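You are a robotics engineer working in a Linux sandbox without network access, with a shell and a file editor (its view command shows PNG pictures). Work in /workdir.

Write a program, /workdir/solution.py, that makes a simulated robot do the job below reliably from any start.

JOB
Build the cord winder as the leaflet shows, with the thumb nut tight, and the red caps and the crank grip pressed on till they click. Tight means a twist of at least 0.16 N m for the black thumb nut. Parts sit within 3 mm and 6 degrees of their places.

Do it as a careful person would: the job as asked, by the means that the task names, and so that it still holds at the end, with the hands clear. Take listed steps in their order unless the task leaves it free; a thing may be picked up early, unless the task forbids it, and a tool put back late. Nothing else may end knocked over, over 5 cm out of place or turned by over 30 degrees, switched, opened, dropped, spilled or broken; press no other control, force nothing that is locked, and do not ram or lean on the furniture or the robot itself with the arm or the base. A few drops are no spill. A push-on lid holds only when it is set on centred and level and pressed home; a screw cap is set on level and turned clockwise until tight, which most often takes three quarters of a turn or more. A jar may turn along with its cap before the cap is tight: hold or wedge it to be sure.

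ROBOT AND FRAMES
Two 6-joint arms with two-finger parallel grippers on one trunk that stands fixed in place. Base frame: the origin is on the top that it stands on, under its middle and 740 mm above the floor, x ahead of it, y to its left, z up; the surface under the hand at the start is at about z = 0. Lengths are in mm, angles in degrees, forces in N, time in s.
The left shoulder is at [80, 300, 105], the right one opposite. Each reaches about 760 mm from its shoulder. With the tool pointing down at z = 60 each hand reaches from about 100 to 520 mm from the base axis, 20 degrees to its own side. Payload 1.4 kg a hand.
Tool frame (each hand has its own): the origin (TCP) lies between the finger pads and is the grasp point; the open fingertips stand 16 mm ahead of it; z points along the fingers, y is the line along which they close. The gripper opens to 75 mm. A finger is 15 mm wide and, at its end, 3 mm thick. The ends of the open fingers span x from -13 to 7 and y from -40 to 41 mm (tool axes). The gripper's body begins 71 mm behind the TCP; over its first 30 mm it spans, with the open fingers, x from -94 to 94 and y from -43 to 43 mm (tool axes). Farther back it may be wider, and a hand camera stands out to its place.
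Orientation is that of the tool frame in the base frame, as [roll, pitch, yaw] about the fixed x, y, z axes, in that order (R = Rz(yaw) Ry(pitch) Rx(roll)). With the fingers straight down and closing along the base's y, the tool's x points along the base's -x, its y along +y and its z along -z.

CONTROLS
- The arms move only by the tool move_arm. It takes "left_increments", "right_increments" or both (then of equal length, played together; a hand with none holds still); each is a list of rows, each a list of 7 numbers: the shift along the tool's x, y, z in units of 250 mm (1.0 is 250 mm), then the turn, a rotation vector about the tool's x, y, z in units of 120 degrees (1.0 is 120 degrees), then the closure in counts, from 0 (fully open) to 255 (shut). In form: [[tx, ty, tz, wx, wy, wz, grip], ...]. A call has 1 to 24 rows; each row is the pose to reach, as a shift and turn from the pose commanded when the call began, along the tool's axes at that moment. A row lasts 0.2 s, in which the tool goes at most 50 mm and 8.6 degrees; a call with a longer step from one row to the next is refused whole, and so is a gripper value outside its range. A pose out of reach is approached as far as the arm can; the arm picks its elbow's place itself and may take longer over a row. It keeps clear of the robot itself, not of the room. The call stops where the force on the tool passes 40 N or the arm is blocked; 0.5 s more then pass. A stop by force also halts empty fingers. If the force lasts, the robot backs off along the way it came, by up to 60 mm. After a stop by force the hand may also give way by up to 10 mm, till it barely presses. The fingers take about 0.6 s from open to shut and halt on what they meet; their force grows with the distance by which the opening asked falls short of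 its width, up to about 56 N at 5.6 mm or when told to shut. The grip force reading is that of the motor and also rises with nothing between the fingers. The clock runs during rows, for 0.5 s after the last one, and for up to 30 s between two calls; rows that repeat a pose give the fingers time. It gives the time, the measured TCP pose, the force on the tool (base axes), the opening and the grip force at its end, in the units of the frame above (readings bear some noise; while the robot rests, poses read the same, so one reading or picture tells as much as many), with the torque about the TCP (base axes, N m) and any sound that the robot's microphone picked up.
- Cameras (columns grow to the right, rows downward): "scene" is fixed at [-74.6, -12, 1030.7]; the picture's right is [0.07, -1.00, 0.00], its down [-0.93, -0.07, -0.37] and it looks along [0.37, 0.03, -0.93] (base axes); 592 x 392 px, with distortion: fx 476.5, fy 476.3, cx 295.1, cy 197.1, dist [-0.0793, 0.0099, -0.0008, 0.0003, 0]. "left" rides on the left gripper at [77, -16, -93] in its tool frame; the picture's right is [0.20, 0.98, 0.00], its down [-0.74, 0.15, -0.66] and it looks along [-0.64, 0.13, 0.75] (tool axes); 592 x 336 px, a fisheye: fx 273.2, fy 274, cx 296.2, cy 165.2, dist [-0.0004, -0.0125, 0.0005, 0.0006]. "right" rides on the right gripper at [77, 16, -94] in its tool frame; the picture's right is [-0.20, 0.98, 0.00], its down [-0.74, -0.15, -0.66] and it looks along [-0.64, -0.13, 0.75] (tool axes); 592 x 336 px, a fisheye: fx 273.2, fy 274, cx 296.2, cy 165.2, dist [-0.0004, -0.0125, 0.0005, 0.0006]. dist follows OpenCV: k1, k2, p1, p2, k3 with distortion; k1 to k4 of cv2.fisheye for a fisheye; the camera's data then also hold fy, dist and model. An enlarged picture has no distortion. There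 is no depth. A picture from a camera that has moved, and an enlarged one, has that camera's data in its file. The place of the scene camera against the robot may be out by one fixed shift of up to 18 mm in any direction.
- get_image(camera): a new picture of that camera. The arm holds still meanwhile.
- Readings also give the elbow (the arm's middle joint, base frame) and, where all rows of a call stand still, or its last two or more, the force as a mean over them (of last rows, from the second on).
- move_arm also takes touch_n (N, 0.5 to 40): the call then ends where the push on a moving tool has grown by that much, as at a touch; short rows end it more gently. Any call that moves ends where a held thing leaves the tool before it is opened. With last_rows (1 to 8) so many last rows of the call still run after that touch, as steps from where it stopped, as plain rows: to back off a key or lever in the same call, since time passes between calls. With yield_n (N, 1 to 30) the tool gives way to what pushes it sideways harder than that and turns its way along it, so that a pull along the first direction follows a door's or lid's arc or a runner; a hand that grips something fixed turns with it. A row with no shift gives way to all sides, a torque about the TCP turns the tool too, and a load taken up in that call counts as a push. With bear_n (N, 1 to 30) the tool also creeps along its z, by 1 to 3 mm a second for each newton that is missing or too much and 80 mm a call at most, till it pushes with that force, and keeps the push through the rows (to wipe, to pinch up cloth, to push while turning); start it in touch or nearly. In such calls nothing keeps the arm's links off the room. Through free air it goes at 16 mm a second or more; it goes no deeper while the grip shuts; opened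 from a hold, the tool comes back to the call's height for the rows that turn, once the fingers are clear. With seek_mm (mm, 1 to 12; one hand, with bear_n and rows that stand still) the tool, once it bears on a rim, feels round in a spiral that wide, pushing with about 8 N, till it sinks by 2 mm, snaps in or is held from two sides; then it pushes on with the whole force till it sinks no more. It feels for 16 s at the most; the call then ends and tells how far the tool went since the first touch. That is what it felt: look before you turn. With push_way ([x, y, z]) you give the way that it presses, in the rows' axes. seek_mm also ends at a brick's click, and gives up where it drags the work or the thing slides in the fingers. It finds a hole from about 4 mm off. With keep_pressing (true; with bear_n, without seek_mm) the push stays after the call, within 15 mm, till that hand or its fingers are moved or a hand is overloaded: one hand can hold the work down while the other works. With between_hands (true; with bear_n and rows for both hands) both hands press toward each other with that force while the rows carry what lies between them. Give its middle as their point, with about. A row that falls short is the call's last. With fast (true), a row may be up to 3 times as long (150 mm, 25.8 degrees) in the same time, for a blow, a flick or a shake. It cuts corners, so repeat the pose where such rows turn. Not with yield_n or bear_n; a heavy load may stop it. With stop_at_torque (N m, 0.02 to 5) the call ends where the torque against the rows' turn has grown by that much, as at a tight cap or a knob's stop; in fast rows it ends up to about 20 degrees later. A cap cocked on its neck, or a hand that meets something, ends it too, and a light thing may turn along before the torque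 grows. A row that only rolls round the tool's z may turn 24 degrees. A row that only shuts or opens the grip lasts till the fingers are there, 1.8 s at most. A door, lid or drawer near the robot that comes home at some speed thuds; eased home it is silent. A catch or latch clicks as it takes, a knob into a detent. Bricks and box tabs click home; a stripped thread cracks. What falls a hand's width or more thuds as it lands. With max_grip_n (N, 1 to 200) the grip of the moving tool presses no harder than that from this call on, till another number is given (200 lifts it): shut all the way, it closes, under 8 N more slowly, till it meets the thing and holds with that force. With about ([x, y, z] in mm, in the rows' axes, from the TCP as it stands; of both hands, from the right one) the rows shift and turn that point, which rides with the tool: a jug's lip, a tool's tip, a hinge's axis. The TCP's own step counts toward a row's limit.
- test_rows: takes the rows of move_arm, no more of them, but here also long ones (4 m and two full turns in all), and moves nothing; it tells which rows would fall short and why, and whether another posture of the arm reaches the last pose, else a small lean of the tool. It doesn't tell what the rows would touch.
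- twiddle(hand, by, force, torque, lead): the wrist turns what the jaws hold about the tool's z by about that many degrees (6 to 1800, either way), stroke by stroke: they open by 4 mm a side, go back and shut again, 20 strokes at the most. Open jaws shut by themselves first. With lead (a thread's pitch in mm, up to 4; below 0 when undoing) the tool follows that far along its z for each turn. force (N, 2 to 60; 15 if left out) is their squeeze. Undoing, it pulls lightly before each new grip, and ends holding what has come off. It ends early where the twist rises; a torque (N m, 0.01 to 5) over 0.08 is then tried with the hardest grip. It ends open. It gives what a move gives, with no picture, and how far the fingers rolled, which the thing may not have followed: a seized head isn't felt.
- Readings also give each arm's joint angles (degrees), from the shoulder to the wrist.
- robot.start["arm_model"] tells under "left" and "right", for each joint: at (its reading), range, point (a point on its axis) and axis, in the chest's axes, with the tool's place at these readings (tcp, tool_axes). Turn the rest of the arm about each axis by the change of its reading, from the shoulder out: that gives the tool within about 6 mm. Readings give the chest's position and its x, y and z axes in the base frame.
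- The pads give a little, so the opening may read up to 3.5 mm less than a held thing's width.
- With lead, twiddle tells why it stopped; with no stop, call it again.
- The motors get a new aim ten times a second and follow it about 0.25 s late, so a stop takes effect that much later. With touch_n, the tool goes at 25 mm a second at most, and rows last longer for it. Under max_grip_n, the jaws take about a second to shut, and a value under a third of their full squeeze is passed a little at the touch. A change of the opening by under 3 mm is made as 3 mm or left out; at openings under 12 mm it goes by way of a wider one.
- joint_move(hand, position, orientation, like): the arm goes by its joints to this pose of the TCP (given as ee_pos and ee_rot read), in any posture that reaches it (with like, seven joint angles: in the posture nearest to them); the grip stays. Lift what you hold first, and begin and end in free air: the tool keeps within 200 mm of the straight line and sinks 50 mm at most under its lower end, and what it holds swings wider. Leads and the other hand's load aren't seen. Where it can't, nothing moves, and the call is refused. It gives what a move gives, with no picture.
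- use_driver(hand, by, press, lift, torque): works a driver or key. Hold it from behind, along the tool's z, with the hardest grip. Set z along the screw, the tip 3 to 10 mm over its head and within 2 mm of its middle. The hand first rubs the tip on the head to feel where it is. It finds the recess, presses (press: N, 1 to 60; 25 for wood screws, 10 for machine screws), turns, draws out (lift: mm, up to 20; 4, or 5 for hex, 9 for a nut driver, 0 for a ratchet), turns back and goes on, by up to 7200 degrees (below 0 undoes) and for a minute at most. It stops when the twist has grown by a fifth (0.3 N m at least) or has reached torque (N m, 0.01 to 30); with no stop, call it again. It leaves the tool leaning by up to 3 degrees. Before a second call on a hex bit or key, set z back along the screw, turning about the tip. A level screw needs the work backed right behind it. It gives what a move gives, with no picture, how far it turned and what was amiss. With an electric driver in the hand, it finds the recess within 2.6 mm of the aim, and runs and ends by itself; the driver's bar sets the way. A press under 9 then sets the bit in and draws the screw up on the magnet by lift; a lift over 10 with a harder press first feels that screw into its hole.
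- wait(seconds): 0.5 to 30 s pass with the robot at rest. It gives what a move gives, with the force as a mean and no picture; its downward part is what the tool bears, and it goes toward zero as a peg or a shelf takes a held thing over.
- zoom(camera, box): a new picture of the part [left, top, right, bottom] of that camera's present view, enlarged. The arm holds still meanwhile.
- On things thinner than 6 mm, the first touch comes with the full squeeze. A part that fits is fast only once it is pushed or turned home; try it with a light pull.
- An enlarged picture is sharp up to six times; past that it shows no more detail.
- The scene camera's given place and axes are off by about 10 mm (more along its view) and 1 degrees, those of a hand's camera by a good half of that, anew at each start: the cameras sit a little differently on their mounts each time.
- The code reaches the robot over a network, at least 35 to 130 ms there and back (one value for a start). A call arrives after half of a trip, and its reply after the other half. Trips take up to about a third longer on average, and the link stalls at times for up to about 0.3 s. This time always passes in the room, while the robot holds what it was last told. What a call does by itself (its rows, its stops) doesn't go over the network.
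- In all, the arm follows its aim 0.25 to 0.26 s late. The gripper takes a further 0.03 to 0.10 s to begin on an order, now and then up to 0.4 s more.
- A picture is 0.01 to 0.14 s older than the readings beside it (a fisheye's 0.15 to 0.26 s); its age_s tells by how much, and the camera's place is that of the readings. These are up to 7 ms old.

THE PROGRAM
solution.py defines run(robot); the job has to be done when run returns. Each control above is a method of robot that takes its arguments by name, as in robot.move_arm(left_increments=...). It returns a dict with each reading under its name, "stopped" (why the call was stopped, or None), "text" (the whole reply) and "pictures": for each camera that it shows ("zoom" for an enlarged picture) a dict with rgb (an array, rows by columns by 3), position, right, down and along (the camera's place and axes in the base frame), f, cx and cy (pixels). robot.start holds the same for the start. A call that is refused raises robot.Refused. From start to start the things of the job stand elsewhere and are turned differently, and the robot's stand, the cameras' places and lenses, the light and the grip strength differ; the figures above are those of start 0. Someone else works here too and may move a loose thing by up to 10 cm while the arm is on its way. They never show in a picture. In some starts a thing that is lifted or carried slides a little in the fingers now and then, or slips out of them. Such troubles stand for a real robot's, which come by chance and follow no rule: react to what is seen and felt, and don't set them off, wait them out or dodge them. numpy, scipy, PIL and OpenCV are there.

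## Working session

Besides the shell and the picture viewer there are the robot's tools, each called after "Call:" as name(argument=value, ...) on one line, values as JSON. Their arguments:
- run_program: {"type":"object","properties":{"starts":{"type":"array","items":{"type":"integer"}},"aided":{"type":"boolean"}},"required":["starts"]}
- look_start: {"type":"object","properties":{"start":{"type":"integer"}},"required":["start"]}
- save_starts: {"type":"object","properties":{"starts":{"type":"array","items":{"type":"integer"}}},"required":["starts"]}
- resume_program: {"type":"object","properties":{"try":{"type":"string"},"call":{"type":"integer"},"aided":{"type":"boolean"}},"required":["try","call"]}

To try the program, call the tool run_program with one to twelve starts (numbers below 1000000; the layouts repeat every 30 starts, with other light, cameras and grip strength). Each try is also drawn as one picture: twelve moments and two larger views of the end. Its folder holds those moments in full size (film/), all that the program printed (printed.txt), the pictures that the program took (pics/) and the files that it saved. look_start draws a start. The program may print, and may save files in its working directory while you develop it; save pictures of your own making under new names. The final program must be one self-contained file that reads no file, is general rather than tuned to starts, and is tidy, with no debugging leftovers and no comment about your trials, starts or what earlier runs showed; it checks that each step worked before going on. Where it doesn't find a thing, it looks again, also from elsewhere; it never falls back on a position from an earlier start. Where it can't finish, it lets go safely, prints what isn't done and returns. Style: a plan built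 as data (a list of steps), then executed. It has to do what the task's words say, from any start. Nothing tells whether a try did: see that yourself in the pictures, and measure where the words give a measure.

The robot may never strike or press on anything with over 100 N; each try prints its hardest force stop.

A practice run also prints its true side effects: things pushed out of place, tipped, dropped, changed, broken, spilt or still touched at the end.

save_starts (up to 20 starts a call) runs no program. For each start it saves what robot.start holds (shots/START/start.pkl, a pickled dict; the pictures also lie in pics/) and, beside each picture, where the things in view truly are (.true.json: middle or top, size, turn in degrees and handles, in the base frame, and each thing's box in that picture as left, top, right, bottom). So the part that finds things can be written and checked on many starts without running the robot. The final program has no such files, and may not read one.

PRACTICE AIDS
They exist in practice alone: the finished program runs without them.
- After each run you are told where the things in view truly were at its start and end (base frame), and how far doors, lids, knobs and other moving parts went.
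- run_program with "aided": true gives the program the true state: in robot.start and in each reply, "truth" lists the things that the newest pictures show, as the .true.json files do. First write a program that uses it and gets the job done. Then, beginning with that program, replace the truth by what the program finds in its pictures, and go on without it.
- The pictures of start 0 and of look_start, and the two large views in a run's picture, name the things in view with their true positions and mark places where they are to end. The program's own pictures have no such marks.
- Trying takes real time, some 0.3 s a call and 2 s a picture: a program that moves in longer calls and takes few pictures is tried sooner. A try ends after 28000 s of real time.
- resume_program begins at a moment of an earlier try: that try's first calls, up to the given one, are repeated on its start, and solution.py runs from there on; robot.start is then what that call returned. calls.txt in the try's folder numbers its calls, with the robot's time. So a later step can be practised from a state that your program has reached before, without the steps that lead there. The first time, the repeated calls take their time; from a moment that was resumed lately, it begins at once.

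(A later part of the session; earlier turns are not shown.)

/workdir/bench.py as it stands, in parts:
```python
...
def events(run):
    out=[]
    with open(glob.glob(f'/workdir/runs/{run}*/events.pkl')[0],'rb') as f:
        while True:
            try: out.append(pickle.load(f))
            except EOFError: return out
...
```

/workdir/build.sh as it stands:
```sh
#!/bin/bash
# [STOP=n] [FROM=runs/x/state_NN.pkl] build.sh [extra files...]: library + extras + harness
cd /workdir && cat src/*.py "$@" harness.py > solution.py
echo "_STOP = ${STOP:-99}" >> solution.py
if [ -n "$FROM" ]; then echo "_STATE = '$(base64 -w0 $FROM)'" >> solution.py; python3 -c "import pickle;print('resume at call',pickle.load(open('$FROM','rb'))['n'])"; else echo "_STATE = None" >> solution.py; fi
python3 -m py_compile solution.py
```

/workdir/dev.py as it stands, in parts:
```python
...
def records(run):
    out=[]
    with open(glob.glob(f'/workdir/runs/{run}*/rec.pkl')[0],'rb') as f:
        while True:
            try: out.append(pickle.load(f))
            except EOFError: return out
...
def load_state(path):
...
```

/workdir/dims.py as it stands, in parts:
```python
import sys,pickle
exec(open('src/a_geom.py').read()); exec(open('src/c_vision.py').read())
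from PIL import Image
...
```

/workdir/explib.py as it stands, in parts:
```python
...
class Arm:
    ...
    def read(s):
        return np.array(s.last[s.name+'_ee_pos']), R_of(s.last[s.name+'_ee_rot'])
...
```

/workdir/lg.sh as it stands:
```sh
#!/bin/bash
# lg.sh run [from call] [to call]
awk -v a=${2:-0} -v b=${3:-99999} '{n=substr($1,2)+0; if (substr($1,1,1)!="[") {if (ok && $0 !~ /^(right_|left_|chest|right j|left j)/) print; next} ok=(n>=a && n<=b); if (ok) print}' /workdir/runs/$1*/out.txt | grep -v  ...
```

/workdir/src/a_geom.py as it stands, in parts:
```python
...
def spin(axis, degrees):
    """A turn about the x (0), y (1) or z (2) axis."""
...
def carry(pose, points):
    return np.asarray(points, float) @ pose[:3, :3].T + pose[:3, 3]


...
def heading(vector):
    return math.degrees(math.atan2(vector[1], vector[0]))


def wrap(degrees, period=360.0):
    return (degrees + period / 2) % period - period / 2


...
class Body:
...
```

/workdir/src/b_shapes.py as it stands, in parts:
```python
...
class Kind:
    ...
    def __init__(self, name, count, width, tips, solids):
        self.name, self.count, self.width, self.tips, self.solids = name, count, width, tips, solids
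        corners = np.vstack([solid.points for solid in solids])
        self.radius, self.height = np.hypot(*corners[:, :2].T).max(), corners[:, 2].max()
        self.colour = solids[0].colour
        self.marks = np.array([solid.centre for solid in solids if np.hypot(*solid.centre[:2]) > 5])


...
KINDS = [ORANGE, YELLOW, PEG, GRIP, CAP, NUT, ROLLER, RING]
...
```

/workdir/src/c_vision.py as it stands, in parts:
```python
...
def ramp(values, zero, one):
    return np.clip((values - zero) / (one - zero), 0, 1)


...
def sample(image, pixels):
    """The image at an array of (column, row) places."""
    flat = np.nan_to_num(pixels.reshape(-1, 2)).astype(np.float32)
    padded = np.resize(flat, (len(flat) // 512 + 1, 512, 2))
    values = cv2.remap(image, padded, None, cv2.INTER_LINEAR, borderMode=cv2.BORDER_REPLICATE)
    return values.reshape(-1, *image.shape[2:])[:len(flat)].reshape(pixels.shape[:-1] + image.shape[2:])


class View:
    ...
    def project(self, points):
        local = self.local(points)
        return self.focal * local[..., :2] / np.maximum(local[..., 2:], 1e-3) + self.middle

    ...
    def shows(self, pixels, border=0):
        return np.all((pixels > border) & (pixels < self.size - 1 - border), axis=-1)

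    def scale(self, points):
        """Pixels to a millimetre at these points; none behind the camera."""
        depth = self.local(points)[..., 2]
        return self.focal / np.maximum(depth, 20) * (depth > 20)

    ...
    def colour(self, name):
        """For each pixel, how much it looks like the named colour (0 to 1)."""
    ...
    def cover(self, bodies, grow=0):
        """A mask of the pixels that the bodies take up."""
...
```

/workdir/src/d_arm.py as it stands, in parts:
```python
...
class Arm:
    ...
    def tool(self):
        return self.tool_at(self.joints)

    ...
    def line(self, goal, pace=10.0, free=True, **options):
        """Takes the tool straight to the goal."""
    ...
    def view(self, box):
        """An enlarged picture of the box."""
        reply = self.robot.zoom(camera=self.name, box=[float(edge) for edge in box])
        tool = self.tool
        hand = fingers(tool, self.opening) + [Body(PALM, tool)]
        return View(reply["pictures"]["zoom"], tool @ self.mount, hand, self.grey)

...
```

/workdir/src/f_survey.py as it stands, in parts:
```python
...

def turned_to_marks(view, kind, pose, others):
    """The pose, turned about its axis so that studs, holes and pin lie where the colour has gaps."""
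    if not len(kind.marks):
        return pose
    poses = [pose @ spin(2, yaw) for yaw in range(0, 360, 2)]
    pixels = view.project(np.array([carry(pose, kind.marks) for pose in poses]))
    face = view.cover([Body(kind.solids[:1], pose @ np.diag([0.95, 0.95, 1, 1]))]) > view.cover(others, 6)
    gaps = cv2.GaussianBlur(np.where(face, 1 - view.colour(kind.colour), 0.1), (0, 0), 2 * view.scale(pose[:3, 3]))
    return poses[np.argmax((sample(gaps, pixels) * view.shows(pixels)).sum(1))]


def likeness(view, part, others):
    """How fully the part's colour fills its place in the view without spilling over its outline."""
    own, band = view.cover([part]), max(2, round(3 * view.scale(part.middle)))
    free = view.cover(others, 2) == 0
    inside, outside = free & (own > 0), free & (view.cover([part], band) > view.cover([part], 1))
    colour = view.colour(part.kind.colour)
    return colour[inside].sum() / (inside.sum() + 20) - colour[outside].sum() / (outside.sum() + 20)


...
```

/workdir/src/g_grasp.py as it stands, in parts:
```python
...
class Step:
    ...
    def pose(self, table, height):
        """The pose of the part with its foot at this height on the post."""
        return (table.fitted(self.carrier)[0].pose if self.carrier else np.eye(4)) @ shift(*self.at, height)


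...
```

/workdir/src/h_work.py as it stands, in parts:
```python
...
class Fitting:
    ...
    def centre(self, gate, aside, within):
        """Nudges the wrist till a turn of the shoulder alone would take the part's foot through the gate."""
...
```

```bash
cd /workdir && sed -n 291,560p src/h_work.py; cat harness.py
```

```text
        below = carry(end, [(x, y, -45) for x, y in around(25)])
        view = arm.view_of(np.vstack([padded(arm.load.moved(arm.tool), 4), below]))
        sight_held(arm, self.table, view)
        sight_fixture(arm, self.table, self.step, view, 1.5)

    def centre(self, gate, aside, within):
        """Nudges the wrist till a turn of the shoulder alone would take the part's foot through the gate."""
        for tries_left in range(6, -1, -1):
            self.look()
            target = self.step.pose(self.table, gate)[:3, 3] + carry(spin(2, self.bearing), (*aside, 0))
            slopes = self.arm.slopes(self.foot)[:, [1, 3, 4]]
            turns = np.linalg.solve(slopes, target - self.foot)
            misses = (np.abs(turns) * np.linalg.norm(slopes, axis=0))[1:]
            dbg('miss', misses * np.sign(turns[1:]), 'gap %.1f' % (self.height - gate))
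            if np.linalg.norm(misses) < within + 0.05 * (6 - tries_left) or not tries_left:
                return
            if misses.max() > 4 or self.height < gate + 1.5:
                self.arm.line(self.tool_for(gate + GAP + max(gate + 1.5 - self.height, 0)), pace=5)
            else:
                self.arm.nudge(np.r_[0, 0, 0, turns[1:] * (misses > 0.6 * within), 0])

    def pass_gate(self, gate, within):
        """Lowers the part through a height where it may catch; tries again, a little aside, if it does."""
        through = gate - min(5.5, 0.7 * (gate - self.step.seat))
        for aside in ((0, 0), (0, 0), (1.5, 0), (-1.5, 0), (0, 1.5), (0, -1.5), (3, 0), (-3, 0)):
            self.arm.line(self.tool_for(gate + GAP), pace=6)
            self.centre(gate, within * np.array(aside), within)
            for depth in (self.height - gate + 9, 4):
                self.arm.plunge(self.foot, depth)
                dbg('PLUNGE', self.step.name, gate, self.foot - self.step.pose(self.table, gate)[:3, 3], 'F', self.arm.reply[self.arm.name + '_force'], 'BLOCKED' * int(self.height > through))
                if self.height < through:
                    return
        raise Trouble(f"the {self.step.kind.name} doesn't go onto its post")

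    def lower(self, height):
        """Takes the part down to the height, with a light push if it lags."""
        for beyond in (1, 6, 12):
            self.arm.line(self.tool_for(height - beyond), pace=4, free=False)
            dbg('lowered to seat%+.1f: %+.1f' % (height - beyond - self.step.seat, self.height - self.step.seat), (self.foot - self.step.pose(self.table, 0)[:3, 3])[:2], 'F', self.arm.reply[self.arm.name + '_force'], 'w', self.arm.opening)
            if self.height < height + 2.5:
                return

    def press(self):
        """Pushes the part straight down, harder and harder, till it clicks."""
        start = self.foot
        for force in range(8, 33, 4):
            if self.clicked:
                return
            self.arm.push(self.foot, np.r_[0.4 * (start - self.foot)[:2], -force])
            dbg('pressed', force, '%+.1f' % (self.height - self.step.seat), (self.foot - start)[:2], 'F', self.arm.reply[self.arm.name + '_force'], 'lean %.1f' % lean(self.arm.tool @ self.arm.load.pose))

    def let_go(self):
        """Opens the hand and lifts it; gives the part, which should now be on its seat."""
        arm, step, table = self.arm, self.step, self.table
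        arm.relax()
        held, above = arm.tool @ arm.load.pose, self.tool_for(step.top + ABOVE)
        if step.carrier:
            dragged = wrap(heading(held[:2, 3] - SHAFT) - heading(step.pose(table, 0)[:2, 3] - SHAFT))
            table.turn_reel(dragged if abs(dragged) > 2.5 else 0)
        yaw = wrap(heading(held[:2, 0]), 60 if step.kind is ORANGE else 360)
        part = Part(step.kind, shift(*step.pose(table, step.seat)[:3, 3]) @ spin(2, yaw))
        arm.load = None
        table.parts.append(part)
        arm.set_opening(step.kind.width + RELEASE_PLAY)
        arm.line(shift(z=above[2, 3] - arm.tool[2, 3]) @ arm.tool)
        return part


def put_on(arms, table, step, attempt, pressed=False):
    """Puts a part on its post and makes sure that it sits on its seat."""
    fitting = Fitting(arms, table, step, attempt)
    try:
        for gate, within in step.gates:
            fitting.pass_gate(gate, within)
        fitting.lower(lowest_hold(step))
        if pressed:
            fitting.press()
    except Trouble:
        if fitting.arm.grips(step.kind):
            raise
    part = fitting.let_go()
    above = sight_on_post(fitting.arm, table, step, part) - step.seat
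    if above > 2.5:
        raise Trouble(f"the {step.kind.name} hangs {above:.0f} mm above its seat")
    if pressed and not fitting.clicked:
        raise Trouble(f"the {step.kind.name} hasn't clicked")
    part.pose = shift(z=-above) @ part.pose
    part.steps.append(step)


def clear_and_put_on(arms, table, step, attempt):
    """First moves the small parts that would be hard to get at beside the reel."""
    for part in [part for part in table.parts if not part.fitted and not len(part.kind.marks)]:
        if from_shaft(part) < REEL_SPACE:
            set_aside(arms, table, [part], attempt)
    put_on(arms, table, step, attempt)


def click_on(arms, table, step, attempt):
    put_on(arms, table, step, attempt, pressed=True)


# ------------------------------------------------------------------ turning the nut

PITCH = 1.25
NUT_OPENING = NUT.width + RELEASE_PLAY + 2
RUNNING_GRIP, RUNNING_TORQUE, TIGHT_TORQUE = 14.0, 0.15, 0.28


class Spanner:
    """Turns the nut about the shaft in strokes of one hand."""

    def __init__(self, arm, table, nut):
        self.arm, self.nut, self.own = arm, nut, arm.bearing_to(nut.middle)
        cloud = table.cloud([nut])

        def stroke_for(tilt):
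            self.tilt = tilt
            ends = [next((swing for swing in np.arange(7, 80, 7.0)
                          if ease(arm, [self.tool_for(way * swing)], NUT_OPENING, cloud) < -8), 84) - 7
                    for way in (1, -1)]
            return np.arange(ends[0], -ends[1] - 1, -7.0)

        self.stroke = stroke_for(max((20, 27, 15, 34), key=lambda tilt: len(stroke_for(tilt))))
        dbg('stroke', self.tilt, self.stroke[0], self.stroke[-1])

    def tool_for(self, swing):
        return grasp_pose(self.nut.pose[:3, 3], NUT, self.own + swing, self.tilt)

    @property
    def swing(self):
        return wrap(heading(-self.arm.tool[:2, 0]) - self.own)

    def turn(self, swings, squeeze, torque):
        """One stroke from a new grip; tells how far it went and whether the twist rose by the torque."""
        arm = self.arm
        back = np.linspace(self.swing, swings[0], int(abs(self.swing - swings[0]) / 7) + 2)[1:]
        arm.follow([arm.joints_for(self.tool_for(swing)) for swing in back], 45)
        arm.set_opening(0, max_grip_n=squeeze)
        try:
            if not arm.grips(NUT):
                raise Trouble("the hand doesn't get hold of the thumb nut")
            way = [arm.joints_for(shift(z=-2) @ self.tool_for(swing)) for swing in swings[1:]]
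            stopped = not arm.follow(way, 45, free=False, stop_at_torque=torque)
            went = swings[0] - self.swing
            dbg('turned by %.0f' % went, stopped, arm.reply[arm.name + '_torque'], arm.opening)
            arm.relax()
        finally:
            arm.set_opening(NUT_OPENING)
        return went, stopped

    def run_down(self, seat):
        """Turns the nut clockwise till a hard grip can't turn it on; tells whether it came to that."""
        for _ in range(int(3000 / np.ptp(self.stroke))):
            went, stopped = self.turn(self.stroke, RUNNING_GRIP, RUNNING_TORQUE)
            self.nut.pose[2, 3] = max(seat, self.nut.pose[2, 3] - PITCH * went / 360)
            while stopped:
                went, stopped = self.turn(np.arange(21, -22, -2.0), 200, TIGHT_TORQUE)
                if stopped and went < 9:
                    return True
        return False


def tighten(arms, table, step, attempt):
    """Screws the nut down and makes sure that it is tight on its seat."""
    nut = table.fitted(NUT)[0]
    arm = min(arms, key=lambda arm: np.linalg.norm(arm.tool[:3, 3] - nut.middle))
    spanner = Spanner(arm, table, nut)
    make_room(arms, table, arm)
    travel(arm, table, shift(z=30) @ spanner.tool_for(0))
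    arm.set_opening(NUT_OPENING)
    start = sight_on_post(arm, table, step, nut)
    arm.line(shift(z=30) @ spanner.tool_for(0))
    arm.line(spanner.tool_for(0))
    tight = spanner.run_down(step.seat)
    arm.line(shift(z=30) @ arm.tool)
    arm.line(shift(z=30) @ spanner.tool_for(0))
    height = sight_on_post(arm, table, step, nut)
    if not tight and height > max(start - 1, step.seat + 6):
        nut.steps.clear()
        raise Trouble("the thumb nut doesn't take the thread")
    if not tight or height > step.seat + 2:
        raise Trouble("the thumb nut isn't tight on its seat")
    nut.steps.append(step)


# ------------------------------------------------------------------ the plan

PIN_GATES = [(PIN_TOP, 0.7)]
SHAFT_GATES = [(SHAFT_TOP, 1.5), (126.7, 1.3)]
THREAD_GATES = [(SHAFT_TOP, 0.7)]
PLAN = [
    *[Step(f"grey roller {n}", put_on, ROLLER, None, at, PIN_GATES, 46.4) for n, at in enumerate(PINS, 1)],
    *[Step(f"red cap {n}", click_on, CAP, None, at, PIN_GATES, 76.9) for n, at in enumerate(PINS, 1)],
    Step("lower white ring", put_on, RING, None, SHAFT, SHAFT_GATES, 20.4),
    Step("orange disc", clear_and_put_on, ORANGE, None, SHAFT, SHAFT_GATES, 30.4),
    *[Step(f"blue peg {n}", put_on, PEG, ORANGE, at, [(STUD_TOP, 0.8)], 8.0)
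      for n, at in enumerate(sorted(STUDS, key=lambda at: at[1] - at[0]), 1)],
    Step("yellow disc", put_on, YELLOW, None, SHAFT, SHAFT_GATES, 88.4),
    Step("upper white ring", put_on, RING, None, SHAFT, SHAFT_GATES, 116.4),
    Step("thumb nut on the shaft", put_on, NUT, None, SHAFT, THREAD_GATES, 134.3),
    Step("thumb nut tight", tighten, NUT, None, SHAFT, THREAD_GATES, 126.7),
    Step("green crank grip", click_on, GRIP, YELLOW, CRANK, [(CRANK_TOP, 0.7)], 8.5),
]


def undone(table):
    return [step for step in PLAN if not any(step in part.steps for part in table.parts)]


def empty_hands(arms, table):
    """Puts down what the hands still hold, and notes where they lost what they don't."""
    for arm in arms:
        if arm.load and arm.grips(arm.load.kind):
            arm.relax()
            put_down(arm, table)
        elif arm.load:
            dbg('LOST', arm.load.kind.name, arm.tool[:3, 3], arm.robot.get_image(camera="scene") and '')
            arm.load = None
            table.hints.append(arm.tool[:3, 3] * [1, 1, 0])


def execute(arms, table, mishaps):
    """Does the plan's steps in their order; one that fails is tried again, up to a point."""
    attempts = dict.fromkeys(PLAN, 0)
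    while undone(table) and max(attempts.values()) < len(MANNERS):
        step = undone(table)[0]
        dbg(_save(arms, table, PLAN.index(step)))
        try:
            empty_hands(arms, table)
            find_missing(arms, table)
            step.action(arms, table, step, attempts[step])
        except mishaps as trouble:
            dbg('TROUBLE', trouble, '' if isinstance(trouble, Trouble) else _tb.format_exc())
            print(f"{step.name}: {trouble}")
            attempts[step] += 1


def stand_clear(arms, table, mishaps):
    for arm in arms:
        try:
            empty_hands([arm], table)
            park(arm, table)
        except mishaps as trouble:
            print(f"The {arm.name} hand can't stand clear: {trouble}")


def run(robot):
    arms, table = [Arm(robot, name) for name in SIDES], Table()
    mishaps = (Trouble, robot.Refused, ValueError)
    try:
        survey(arms, table)
    except mishaps as trouble:
        print(f"Nothing is built: {trouble}")
        return
    execute(arms, table, mishaps)
    stand_clear(arms, table, mishaps)
    left = [step.name for step in undone(table)]
    print("Not done: " + ", ".join(left) if left else "The cord winder is built.")

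# ---- dev harness
import pickle as _pk, time as _tm, traceback as _tb, sys as _sys, os as _os, base64 as _b64
np.set_printoptions(precision=2, suppress=True, linewidth=200)
class _Rec:
    def __init__(s, robot):
        s._r = robot; s.start = robot.start; s.Refused = robot.Refused; s.calls = []; s.truth = None; s.t = 0
        s.f = open('rec.pkl', 'wb'); _pk.dump(('start', {}, robot.start), s.f); s.n = 0; s.k = 0
    def __getattr__(s, name):
        def call(**kw):
            r = getattr(s._r, name)(**kw); s.n += 1; s.k = 0; s.t = r.get('t', s.t)
            q = dict(r)
            if q.get('pictures'):
                q['pictures'] = {k: {**p, 'rgb': cv2.imencode('.jpg', p['rgb'], [cv2.IMWRITE_JPEG_QUALITY, 97, cv2.IMWRITE_JPEG_SAMPLING_FACTOR, 0x111111])[1].tobytes()} for k, p in q['pictures'].items()}
            _pk.dump((name, kw, q), s.f); s.f.flush()
            if r.get('truth'): s.truth = r['truth']
            return r
        return call
_out = open('out.txt', 'w'); REC = None; _fits = open('fits.pkl', 'wb')
def dbg(*a):
    print('[%d %.0f]' % (REC.n, REC.t) if REC else '', *a, file=_out, flush=True)
_fit = Fit.__init__
def _fit2(self, shots, *a, **k):
    _fit(self, shots, *a, **k)
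    v = shots[0][0]
    _pk.dump((getattr(v, 'n', -1), self.outlines[0].pixels.astype(np.float32), self.matched[:len(self.outlines[0].pixels)]), _fits); _fits.flush()
Fit.__init__ = _fit2
_view = View.__init__
def _view2(self, *a, **k):
    _view(self, *a, **k); self.n = REC.n
View.__init__ = _view2
def _save(arms, table, index):
    A = [{k: v for k, v in a.__dict__.items() if k in ('aim', 'rest', 'bias', 'grip', 'mount', 'grey', 'calibration', 'reply')} for a in arms]
    for d, a in zip(A, arms):
        d['lens'] = {**a.lens, 'rgb': a.lens['rgb'].shape}; d['reply'] = {k: v for k, v in a.reply.items() if k not in ('pictures', 'truth', 'arm_model')}
    S = dict(n=REC.n, index=index, arms=A, leaflet=table.leaflet.pose if table.leaflet else None, parts=[(KINDS.index(p.kind), p.pose, [PLAN.index(t) for t in p.steps]) for p in table.parts], hints=table.hints)
    _pk.dump(S, open('state_%02d.pkl' % index, 'wb'))
    if index >= _STOP: raise _Stop()
    return 'state %d saved at call %d' % (index, REC.n)
def _load(robot, S):
    arms = []; table = Table()
    for name, d in zip(SIDES, S['arms']):
        robot.start = {**d['reply'], 'pictures': {name: {**d['lens'], 'rgb': np.full(d['lens']['rgb'], 128, np.uint8)}}}
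        a = Arm(robot, name); a.__dict__.update({k: v for k, v in d.items() if k != 'lens'}); a.set_mount(a.mount); a.set_calibration(a.calibration); arms.append(a)
    table.plate = Body(PLATE, np.eye(4)); table.leaflet = Body(LEAFLET, S['leaflet']) if S['leaflet'] is not None else None
    for k, pose, fitted in S['parts']:
        p = Part(KINDS[k], pose); p.steps = [PLAN[t] for t in fitted or []]; table.parts.append(p)
    return arms, table
_events = open('events.pkl', 'wb')
def _event(what, arm, table, view, **more):
    _pk.dump(dict(what=what, n=view.n, arm=arm.name, stand=arm.stand, calibration=arm.calibration, mount=arm.mount, grey=arm.grey, camera=view.camera,
                  load=arm.load and (KINDS.index(arm.load.kind), arm.load.pose, arm.load.merit), leaflet=table.leaflet.pose if table.leaflet else None,
                  parts=[(KINDS.index(p.kind), p.pose, [PLAN.index(t) for t in p.steps]) for p in table.parts], **more), _events); _events.flush()
_held, _fixture = sight_held, sight_fixture
def sight_held(arm, table, view, *a):
    _event('held', arm, table, view); return _held(arm, table, view, *a)
def sight_fixture(arm, table, step, view, reach, *a):
    _event('fixture', arm, table, view, step=PLAN.index(step), reach=reach); return _fixture(arm, table, step, view, reach, *a)
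def _step(move, centre):
    s = step_of(move, centre); return '%s %s' % (s[:3], np.degrees(s[3:]))
class _Stop(BaseException): pass
_run = run; _ST = []
def run(robot):
    global REC
    REC = _Rec(robot); t = _tm.time()
    try:
        if _STATE:
            S = _pk.loads(_b64.b64decode(_STATE)); REC.n = S['n']; arms, table = _load(REC, S)
            if 'experiment' in globals(): experiment(arms, table)
            else: execute(arms, table, (Trouble, robot.Refused, ValueError)); stand_clear(arms, table, Trouble)
        else: _run(REC)
    except _Stop: pass
    except Exception:
        dbg(_tb.format_exc()); print(_tb.format_exc()[-300:])
    dbg('real time', _tm.time() - t)
```

```bash
cd /workdir && cat t15.py; cat dev.py; cat ms.py; cat bench.py
```

```text
import sys; sys.argv=sys.argv[:1]
exec(open('/workdir/bench.py').read().split("if __name__")[0])
for run in runs:
    R=records(run); E=events(run); arms,table=load_state(glob.glob(f'/workdir/runs/{run}*/state_00.pkl')[0]); line=[]
    for e in E:
        if e['what']=='held' and len(KINDS[e['load'][0]].marks):
            kind=KINDS[e['load'][0]]; arm=[a for a in arms if a.name==e['arm']][0]; arm.stand=e['stand']; k=e['n']
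            while R[k][0]!='move_arm': k-=1
            arm.reply=R[k][2]; t=[t for t in R[e['n']][2]['truth'] if t['name']==kind.name][0]
            line.append('%s%d:%.0f'%(kind.name[0],e['n'],wrap(heading((arm.tool@e['load'][1])[:2,0])-t['yaw']-90,60)))
        if e['what']=='fixture' and e['step']==12 and e['load']:
            o=[p for p in e['parts'] if p[0]==0][0]; t=[t for t in R[e['n']][2]['truth'] if t['name']=='orange disc'][0]
            line.append('(%.0f)'%wrap(heading(o[1][:2,0])-t['yaw']-90,60))
    print(run[-2:],*line)
import glob,pickle,json,sys,time,os
for _f in sorted(glob.glob('/workdir/src/*.py')): exec(compile(open(_f).read(),_f,'exec'))
from PIL import Image
np.set_printoptions(precision=2,suppress=True,linewidth=200)
def draw(v,o=None,m=None,size=None):
    im=np.clip(v.image,0,255).astype(np.uint8).copy()
    if o is not None:
        for k,u in enumerate(o.pixels): cv2.circle(im,tuple(np.round(u*16).astype(int)),14,(255,0,255) if m is None or m[k] else (0,255,255),-1,cv2.LINE_AA,4)
    im=im[::-1,::-1].copy()
    return im if size is None else cv2.resize(im,(size,size),interpolation=cv2.INTER_AREA)
def drawfit(F,shots,size=None):
    out=[];k=0
    for (v,_,_),o in zip(shots,F.outlines): out.append(draw(v,o,F.matched[k:k+len(o.pixels)],size)); k+=len(o.pixels)
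    return out
def sheet(ims,cols=4,path='/workdir/tmp/a.png'):
    ims=list(ims)
    while len(ims)%cols: ims.append(ims[0]*0)
    Image.fromarray(np.vstack([np.hstack(ims[k:k+cols]) for k in range(0,len(ims),cols)])).save(path)
class Fake:
    def __init__(s,start): s.start=pickle.load(open(f'/workdir/shots/{start}/start.pkl','rb')); s.queue=[]
    def move_arm(s,**k): return s.queue[0]['read']
    def zoom(s,**k): return {'pictures':{'zoom':s.queue.pop(0)['pic']}}
def records(run):
    out=[]
    with open(glob.glob(f'/workdir/runs/{run}*/rec.pkl')[0],'rb') as f:
        while True:
            try: out.append(pickle.load(f))
            except EOFError: return out
def decode(r):
    r=dict(r)
    if r.get('pictures'): r['pictures']={k:{**p,'rgb':cv2.imdecode(np.frombuffer(p['rgb'],np.uint8),1) if isinstance(p['rgb'],bytes) else p['rgb']} for k,p in r['pictures'].items()}
    return r
class End(BaseException): pass
class Replay:
    class Refused(Exception): pass
    def __init__(s,run,stop=None): s.rec=records(run); s.start=s.rec[0][2]; s.n=0; s.t=0; s.stop=stop or len(s.rec)-1; s.truth=None
    def __getattr__(s,name):
        def call(**kw):
            if s.n>=s.stop: raise End()
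            s.n+=1; nm,k,r=s.rec[s.n]
            if nm!=name: print('replay diverges at',s.n,nm,name); raise End()
            s.t=r.get('t',s.t); return decode(r)
        return call
def dbg(*a): print(*a)
def loadviews(s,D=[]):
    if not D: D.append(pickle.load(open('/workdir/tmp/views.pkl','rb')))
    return [View(pic,cam,fingers(tool,0)+[Body(PALM,tool)],grey) for n,q,pic,cam,tool,grey in D[0][s]['views']]
def _step(move, centre):
    s = step_of(move, centre); return '%s %s' % (s[:3], np.degrees(s[3:]))
class Dummy:
    def test_rows(s,**k): return {'text':''}
def load_state(path):
    S=pickle.load(open(path,'rb')); arms=[]; table=Table(); robot=Dummy()
    for name,d in zip(SIDES,S['arms']):
        robot.start={**d['reply'],'pictures':{name:{**d['lens'],'rgb':np.full(d['lens']['rgb'],128,np.uint8)}}}
        a=Arm(robot,name); a.__dict__.update({k:v for k,v in d.items() if k!='lens'}); a.set_mount(a.mount); a.set_calibration(a.calibration); arms.append(a)
    table.plate=Body(PLATE,np.eye(4)); table.leaflet=Body(LEAFLET,S['leaflet']) if S['leaflet'] is not None else None
    for k,pose,fitted in S['parts']:
        p=Part(KINDS[k],pose); p.steps=[PLAN[t] for t in fitted] if isinstance(fitted,list) else [PLAN[0]]*fitted; table.parts.append(p)
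    return arms,table
def view_at(R,n,arm):
    k=n-1
    while R[k][0]!='move_arm': k-=1
    arm.reply=R[k][2]; tool=arm.tool
    return View(decode(R[n][2])['pictures']['zoom'],tool@arm.mount,fingers(tool,arm.opening)+[Body(PALM,tool)],arm.grey)
# ms.py size cols run:call[,call..] ...: chosen pictures of several runs with the last fits drawn in
exec(open('/workdir/dev.py').read())
size,cols=int(sys.argv[1]),int(sys.argv[2]); ims=[]
for spec in sys.argv[3:]:
    run,calls=spec.split(':'); R=records(run); d=glob.glob(f'/workdir/runs/{run}*')[0]; F={}
    n0=int(open(d+'/out.txt').readline()[1:].split()[0]) if not os.path.exists(d+'/state_00.pkl') or open(d+'/out.txt').readline().count('state') else 0
    with open(d+'/fits.pkl','rb') as f:
        while True:
            try: n,px,m=pickle.load(f); F.setdefault(n,[]).append((px,m))
            except EOFError: break
    for n in map(int,calls.split(',')):
        im=list(decode(R[n-n0][2])['pictures'].values())[0]['rgb'].copy()
        if not os.environ.get('RAW'):
          for px,m in F.get(n,[])[-int(os.environ.get('K',3)):]:
            for u,k in zip(px,m): cv2.circle(im,tuple(np.round(u*16).astype(int)),16,(255,0,255) if k else (0,255,255),-1,cv2.LINE_AA,4)
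        im=cv2.resize(im[::-1,::-1],(size,size),interpolation=cv2.INTER_AREA); cv2.putText(im,f'{run}:{n}',(4,16),0,.5,(255,255,0),1,cv2.LINE_AA); ims.append(im)
sheet(ims,min(cols,len(ims)))
# bench.py [kinds regex] [patch.py]: errors of the held part's place against the truth, look by look
import os; os.environ['OMP_NUM_THREADS']=os.environ['OPENBLAS_NUM_THREADS']='1'
exec(open('/workdir/dev.py').read())
import re,multiprocessing as mp
cv2.setNumThreads(1)
pat=sys.argv[1] if len(sys.argv)>1 else '.'
for f in sys.argv[2:]: exec(open(f).read())
VERB=os.environ.get('V'); OFF=np.array([333,-60,0.])
if not VERB:
    def dbg(*a): pass
def events(run):
    out=[]
    with open(glob.glob(f'/workdir/runs/{run}*/events.pkl')[0],'rb') as f:
        while True:
            try: out.append(pickle.load(f))
            except EOFError: return out
def set_table(table,e):
    table.parts=[]
    for k,pose,st in e['parts']:
        p=Part(KINDS[k],pose.copy()); p.steps=[PLAN[t] for t in st]; table.parts.append(p)
def truth_of(R,n,kind,near):
    c=[np.array(t['centre'])-OFF for t in R[n][2]['truth'] if t['name']==kind.name]
    return min(c,key=lambda p:np.linalg.norm(p-near))
def one(run):
    R=records(run); E=events(run); arms,table=load_state(glob.glob(f'/workdir/runs/{run}*/state_00.pkl')[0]); out=[]
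    seqs=[]
    for i,e in enumerate(E):
        if e['what']=='held' and (i==0 or not E[i-1]['load'] or E[i-1]['what']=='held'): seqs.append([])
        if seqs: seqs[-1].append(e)
    for seq in seqs:
        kind=KINDS[seq[0]['load'][0]]
        if not re.search(pat,kind.name) or len(seq)<3: continue
        if os.environ.get('N') and not seq[0]['n']<=int(os.environ['N'])<=seq[-1]['n']: continue
        arm=[a for a in arms if a.name==seq[0]['arm']][0]; arm.load=Part(kind,seq[0]['load'][1].copy()); k=0; view=None
        for i,e in enumerate(seq):
            if e['arm']!=arm.name: break
            if i<2: arm.stand=e['stand']; set_table(table,e)
            if view is None or view.n!=e['n']: view=view_at(R,e['n'],arm); view.n=e['n']
            if VERB: print('--',e['n'],e['what'])
            if not e['load']:
                step=PLAN[e['step']]; arm.load=None; set_table(table,e); part=table.parts[-1]
                arm.view_of=lambda *a:view
                try: h=sight_on_post(arm,table,step,part)
                except Exception as x: h=np.nan
                p=step.pose(table,0)[:3,3]; t=truth_of(R,e['n'],kind,p+UP*(step.seat+kind.height/2))
                out.append((run,e['n'],kind.name,'seat',0,np.r_[(p-t)[:2],p[2]+h+kind.height/2-t[2]],0)); break
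            if e['what']=='held':
                try: sight_held(arm,table,view,*((i==0,) if sight_held.__code__.co_argcount>3 else ()))
                except Trouble: out.append((run,e['n'],kind.name,'fail',0,np.zeros(3),0))
            else:
                step=PLAN[e['step']]; sight_fixture(arm,table,step,view,e['reach'])
                m=arm.load.moved(arm.tool); m=carry(m.pose,(0,0,kind.height/2)); t=truth_of(R,e['n'],kind,m); err=m-t
                if step.carrier:
                    c=table.fitted(step.carrier)[0]; ty=[x['yaw'] for x in R[e['n']][2]['truth'] if x['name']==step.carrier.name][0]
                    dy=wrap(heading(c.pose[:2,0])-ty-90,60); at=step.pose(table,0)[:3,3]; err=err-(at-carry(about_shaft(-dy),at))
                b=heading(-arm.tool[:2,0]); err=carry(spin(2,-b),err); err[1]*=arm.side
                out.append((run,e['n'],kind.name,'look',k,err,m[2]-kind.height/2-step.pose(table,0)[2,3]-step.top)); k+=1
                if VERB: print('ERR',err)
    return out
runs=os.environ.get('RUNS','026_start30 026_start31 026_start32 026_start33 026_start34 026_start35 026_start37 026_start38').split()
if __name__=='__main__':
    t0=time.time()
    with mp.Pool(2) as pool: A=sum(pool.map(one,runs,1),[])
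    pickle.dump(A,open('tmp/bench.pkl','wb'))
    for kind in KINDS:
        for label,sel in (('wide',lambda a:a[3]=='look' and a[4]==0),('fine',lambda a:a[3]=='look' and 0<a[4]<4),('late',lambda a:a[3]=='look' and a[4]>=4),('seat',lambda a:a[3]=='seat')):
            B=[a for a in A if a[2]==kind.name and sel(a)]
            if B:
                X=np.array([a[5] for a in B]); w=B[np.argmax(np.nan_to_num(np.linalg.norm(X,axis=1),nan=99))]
                print('%-16s %s n=%3d'%(kind.name,label,len(B)),'mean',np.nanmean(X,0).round(1),'sd',np.nanstd(X,0).round(1),'worst',w[5].round(1),w[0][-2:],w[1])
    print('fails',[(a[0],a[1],a[2]) for a in A if a[3]=='fail'],'time %.0f'%(time.time()-t0))
```

```bash
cd /workdir && ./build.sh && python3 t15.py; python3 ms.py 400 4 026_start37:377,379,383,385 026_start31:360,362,366 026_start30:373,375,379,381
```

```text
30 o190:-0 o192:-0 o194:0 o196:-0 o199:0 o201:0 y379:-5 y381:-7 (0) y383:-6 (0) y386:-6 (0) y388:-6 (0) y406:0 y408:0 (-1) y410:-1 (-2) y412:0 (-1) y415:-1 (-1)
31 o190:2 o192:0 o194:-0 o196:0 o200:0 o202:-0 y366:29 y385:-0 y387:0 (-0) y389:1 (-0) y392:0 (-0)
32 o249:1 o251:-0 o253:0 o255:-0 o257:0 o260:-0 y421:0 y423:0 (0) y425:1 (0) y428:0 (0)
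33 o237:-0 o239:0 o241:-0 o243:0 o245:-0 o248:0 y457:1 y459:0 (0) y461:-0 (-0) y463:0 (-1) y467:0 (-1) y469:-0 (-0)
34 o344:2 o346:0 o348:0 o351:-0 y539:-0 y541:0 (0) y543:-0 (-0) y547:-0 (-0) y549:-0 (-0) y551:-0 (-0)
35 o203:0 o205:0 o207:0 o209:0 o211:0 o213:0 o215:0 o218:0 y391:-0 y393:-0 (1) y395:-0 (1) y397:-0 (1) y400:-0 (1) y402:-0 (0) y404:1 (0)
37 o202:-4 o204:-4 o206:-4 o209:-4 y383:-7 y385:-7 (0) y387:-7 (0) y389:-6 (0) y392:-6 (0) y394:-6 (0) y396:-5 (0)
38 o189:0 o191:-1 o193:-0 o196:-0 o198:0 y370:-0 y372:0 (-0) y374:-0 (-0) y376:-0 (-0) y379:-0 (-0) y381:-0 (-0) y383:0 (-0)
```

View /workdir/tmp/a.png

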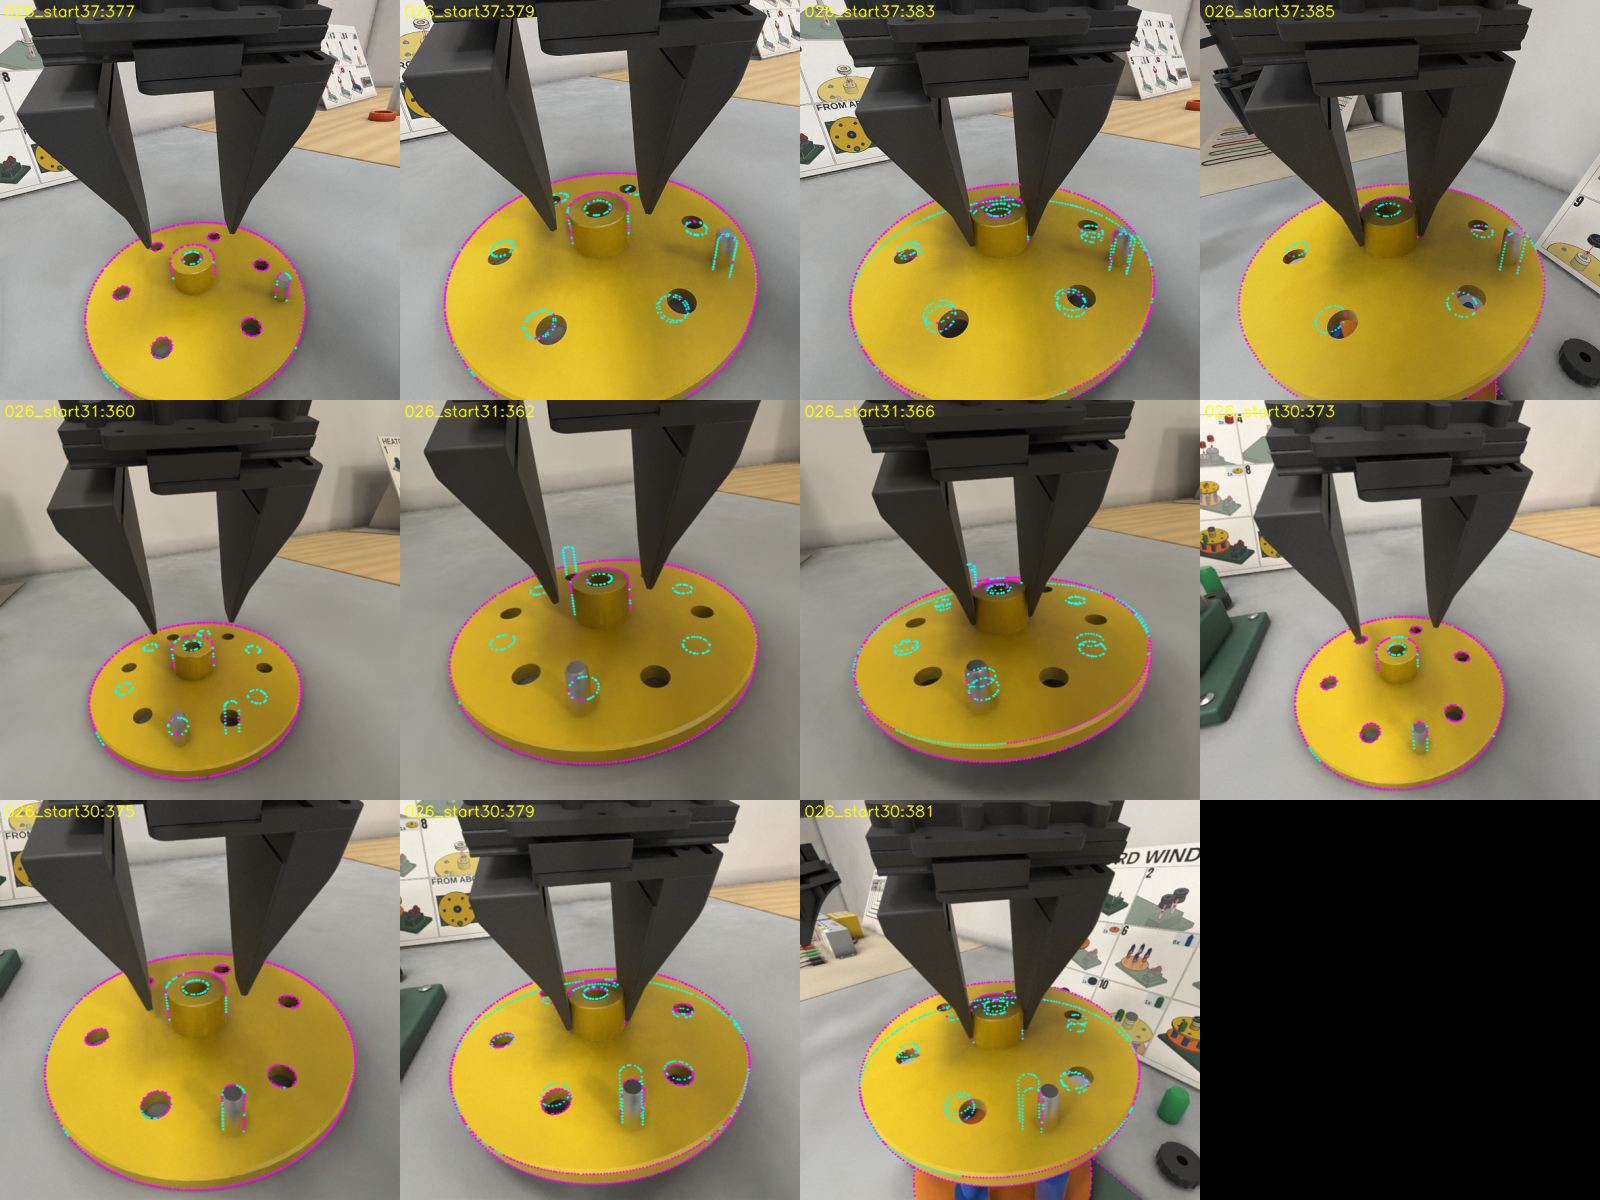

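```bash
cd /workdir && cat > t16.py <<'E'
import sys; sys.argv=sys.argv[:1]
exec(open('/workdir/bench.py').read().split("if __name__")[0])
for run in runs:
    R=records(run); E=events(run); arms,table=load_state(glob.glob(f'/workdir/runs/{run}*/state_00.pkl')[0]); line=[]
    for e in E:
        if e['what']=='held' and len(KINDS[e['load'][0]].marks):
            kind=KINDS[e['load'][0]]; arm=[a for a in arms if a.name==e['arm']][0]; arm.stand=e['stand']; k=e['n']
            while R[k][0]!='move_arm': k-=1
            arm.reply=R[k][2]; t=[t for t in R[e['n']][2]['truth'] if t['name']==kind.name][0]
            line.append('%s%d:%.1f'%(kind.name[0],e['n'],wrap(heading(arm.tool[:2,1])-t['yaw']-90,60)))
    print(run[-2:],*line)
E
python3 t16.py; ./lg.sh 026_start30 370 382
```

```text
30 o190:-25.1 o192:-24.6 o194:-24.3 o196:-24.5 o199:-24.4 o201:-24.5 y379:24.0 y381:22.3 y383:22.5 y386:22.1 y388:22.4 y406:-7.0 y408:-6.9 y410:-7.8 y412:-7.2 y415:-8.1
31 o190:-25.8 o192:-25.5 o194:-25.6 o196:-25.6 o200:-25.6 o202:-25.7 y366:-14.4 y385:5.4 y387:5.9 y389:6.3 y392:6.1
32 o249:-7.6 o251:-7.9 o253:-7.6 o255:-7.8 o257:-7.7 o260:-7.8 y421:-25.0 y423:-25.0 y425:-24.5 y428:-24.6
33 o237:-23.3 o239:-22.8 o241:-22.9 o243:-22.9 o245:-22.9 o248:-22.8 y457:20.2 y459:19.6 y461:19.2 y463:19.9 y467:19.8 y469:19.1
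34 o344:15.1 o346:14.9 o348:14.7 o351:14.6 y539:-10.9 y541:-10.1 y543:-10.8 y547:-10.9 y549:-10.9 y551:-11.0
35 o203:28.8 o205:28.5 o207:28.5 o209:28.5 o211:28.5 o213:28.5 o215:28.5 o218:28.5 y391:13.0 y393:13.4 y395:13.4 y397:13.2 y400:13.3 y402:13.1 y404:14.1
37 o202:-7.5 o204:-7.5 o206:-7.5 o209:-7.9 y383:-29.7 y385:-29.5 y387:-29.8 y389:-29.2 y392:-29.1 y394:-29.3 y396:-29.2
38 o189:-21.5 o191:-22.2 o193:-21.8 o196:-21.7 o198:-21.5 y370:22.9 y372:23.2 y374:22.9 y376:23.0 y379:23.0 y381:23.0 y383:23.1
[373 482] sight yellow disc [1.25 0.4  1.41] merit 0.81 q 0.85
[375 484] sight yellow disc [-0.29 -0.06  1.43] merit 0.76 q 0.84
[377 487] closed 29.2 [ 0.35  0.21 -1.43]
[379 488] held q 0.84 (13, 4) change [-0.14  0.13  0.01] [ 0.17 -0.1  -0.1 ] at [ 5.74 -0.11 26.23] lean 0.7 w 29.2
[381 494] held q 0.62 (13, 4) change [0.82 0.05 0.99] [-0.34 -0.48 -0.6 ] at [ 6.56 -0.07 27.22] lean 0.3 w 29.2
[381 494] fixture q 0.82 n 29 [-2.09  1.35  0.44] [-0.07  0.08  0.19]
```

```bash
cd /workdir && python3 - <<'E'
import re
p='src/b_shapes.py'; s=open('src/a_geom.py').read()
old="""        self.marks = np.array([solid.centre for solid in solids if np.hypot(*solid.centre[:2]) > 5])
"""
new="""        self.marks = [solid for solid in solids if np.hypot(*solid.centre[:2]) > 5]
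"""
import glob
for f in glob.glob('src/*.py'):
    s=open(f).read()
    if old in s: s=s.replace(old,new); print(f)
    s=re.sub(r'not len\((\S+?\.marks)\)',r'not \1',s); s=re.sub(r'if len\((\S+?\.marks)\)',r'if \1',s)
    open(f,'w').write(s)
s=open('src/f_survey.py').read()
a=s.index('def turned_to_marks'); b=s.index('def likeness')
s=s[:a]+'''def turned_to_marks(view, kind, pose, others):
    """The pose of a disc, turned about its axis so that studs, holes and pin lie where its face has blots."""
    face = view.cover([Body(kind.solids[:1], pose @ np.diag([0.95, 0.95, 1, 1]))]) > view.cover(others, 3)
    if not kind.marks or not face.any():
        return pose
    shade = np.log(view.image[..., 0] + 4)
    blots = np.maximum(1 - view.colour(kind.colour), ramp(np.median(shade[face]) - shade, 0.35, 0.7))
    blots = cv2.GaussianBlur(np.where(face, blots, 0.15).astype(np.float32), (0, 0), 0.8 * view.scale(pose[:3, 3]))
    points = np.array([0.7 * corner + 0.3 * mark.centre for mark in kind.marks
                       for corner in mark.points[::len(mark.points) // 12]])
    points[:, 2] = np.maximum(points[:, 2], DISC_TOP)
    turns = np.arange(-180, 180)
    pixels = view.project(np.array([carry(pose @ spin(2, turn), points) for turn in turns]))
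    scores = np.where(view.shows(pixels), sample(blots, pixels), 0.15).mean(1) - 0.03 * (np.abs(turns) > 20)
    return pose @ spin(2, turns[scores.argmax()])


'''+s[b:]
open('src/f_survey.py','w').write(s)
E
grep -n "marks" src/*.py; grep -n "def disc" -A4 src/*.py
```

```text
src/b_shapes.py
src/b_shapes.py:37:        self.marks = [solid for solid in solids if np.hypot(*solid.centre[:2]) > 5]
src/c_vision.py:163:        marks = np.arange(gap / 2, starts[-1], gap)
src/c_vision.py:164:        edge = np.searchsorted(starts, marks) - 1
src/c_vision.py:165:        along = (marks - starts[edge]) / lengths[edge]
src/c_vision.py:169:        return np.c_[carry(body.pose, points), normals, np.full(len(marks), number),
src/f_survey.py:34:def turned_to_marks(view, kind, pose, others):
src/f_survey.py:37:    if not kind.marks or not face.any():
src/f_survey.py:42:    points = np.array([0.7 * corner + 0.3 * mark.centre for mark in kind.marks
src/f_survey.py:64:    part = Part(part.kind, turned_to_marks(view, part.kind, pose, others))
src/f_survey.py:65:    turn = 0.01 if lean(part.pose) < 45 and not part.kind.marks else 8
src/g_grasp.py:84:            bearings = self.pick_bearing + turn + np.arange(0, 360, 60) if part.kind.marks else None
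src/h_work.py:27:    fit = fine_fit(view, seen, others, [3, 3, 0.7, 0.3, 0.3, 3 if part.kind.marks else 0.01], 1)
src/h_work.py:284:        if not load.kind.marks:
src/h_work.py:383:    for part in [part for part in table.parts if not part.fitted and not part.kind.marks]:
src/b_shapes.py:23:def disc(colour, hub_top):
src/b_shapes.py-24-    return [Solid(lathe([(74.3, 0), (75, 0.7), (75, 7.3), (74.3, 8)]), colour),
src/b_shapes.py-25-            Solid(lathe([(15, 2), (15, hub_top - 0.7), (14.3, hub_top)]), colour), hole(6.4, hub_top)]
src/b_shapes.py-26-
src/b_shapes.py-27-
```

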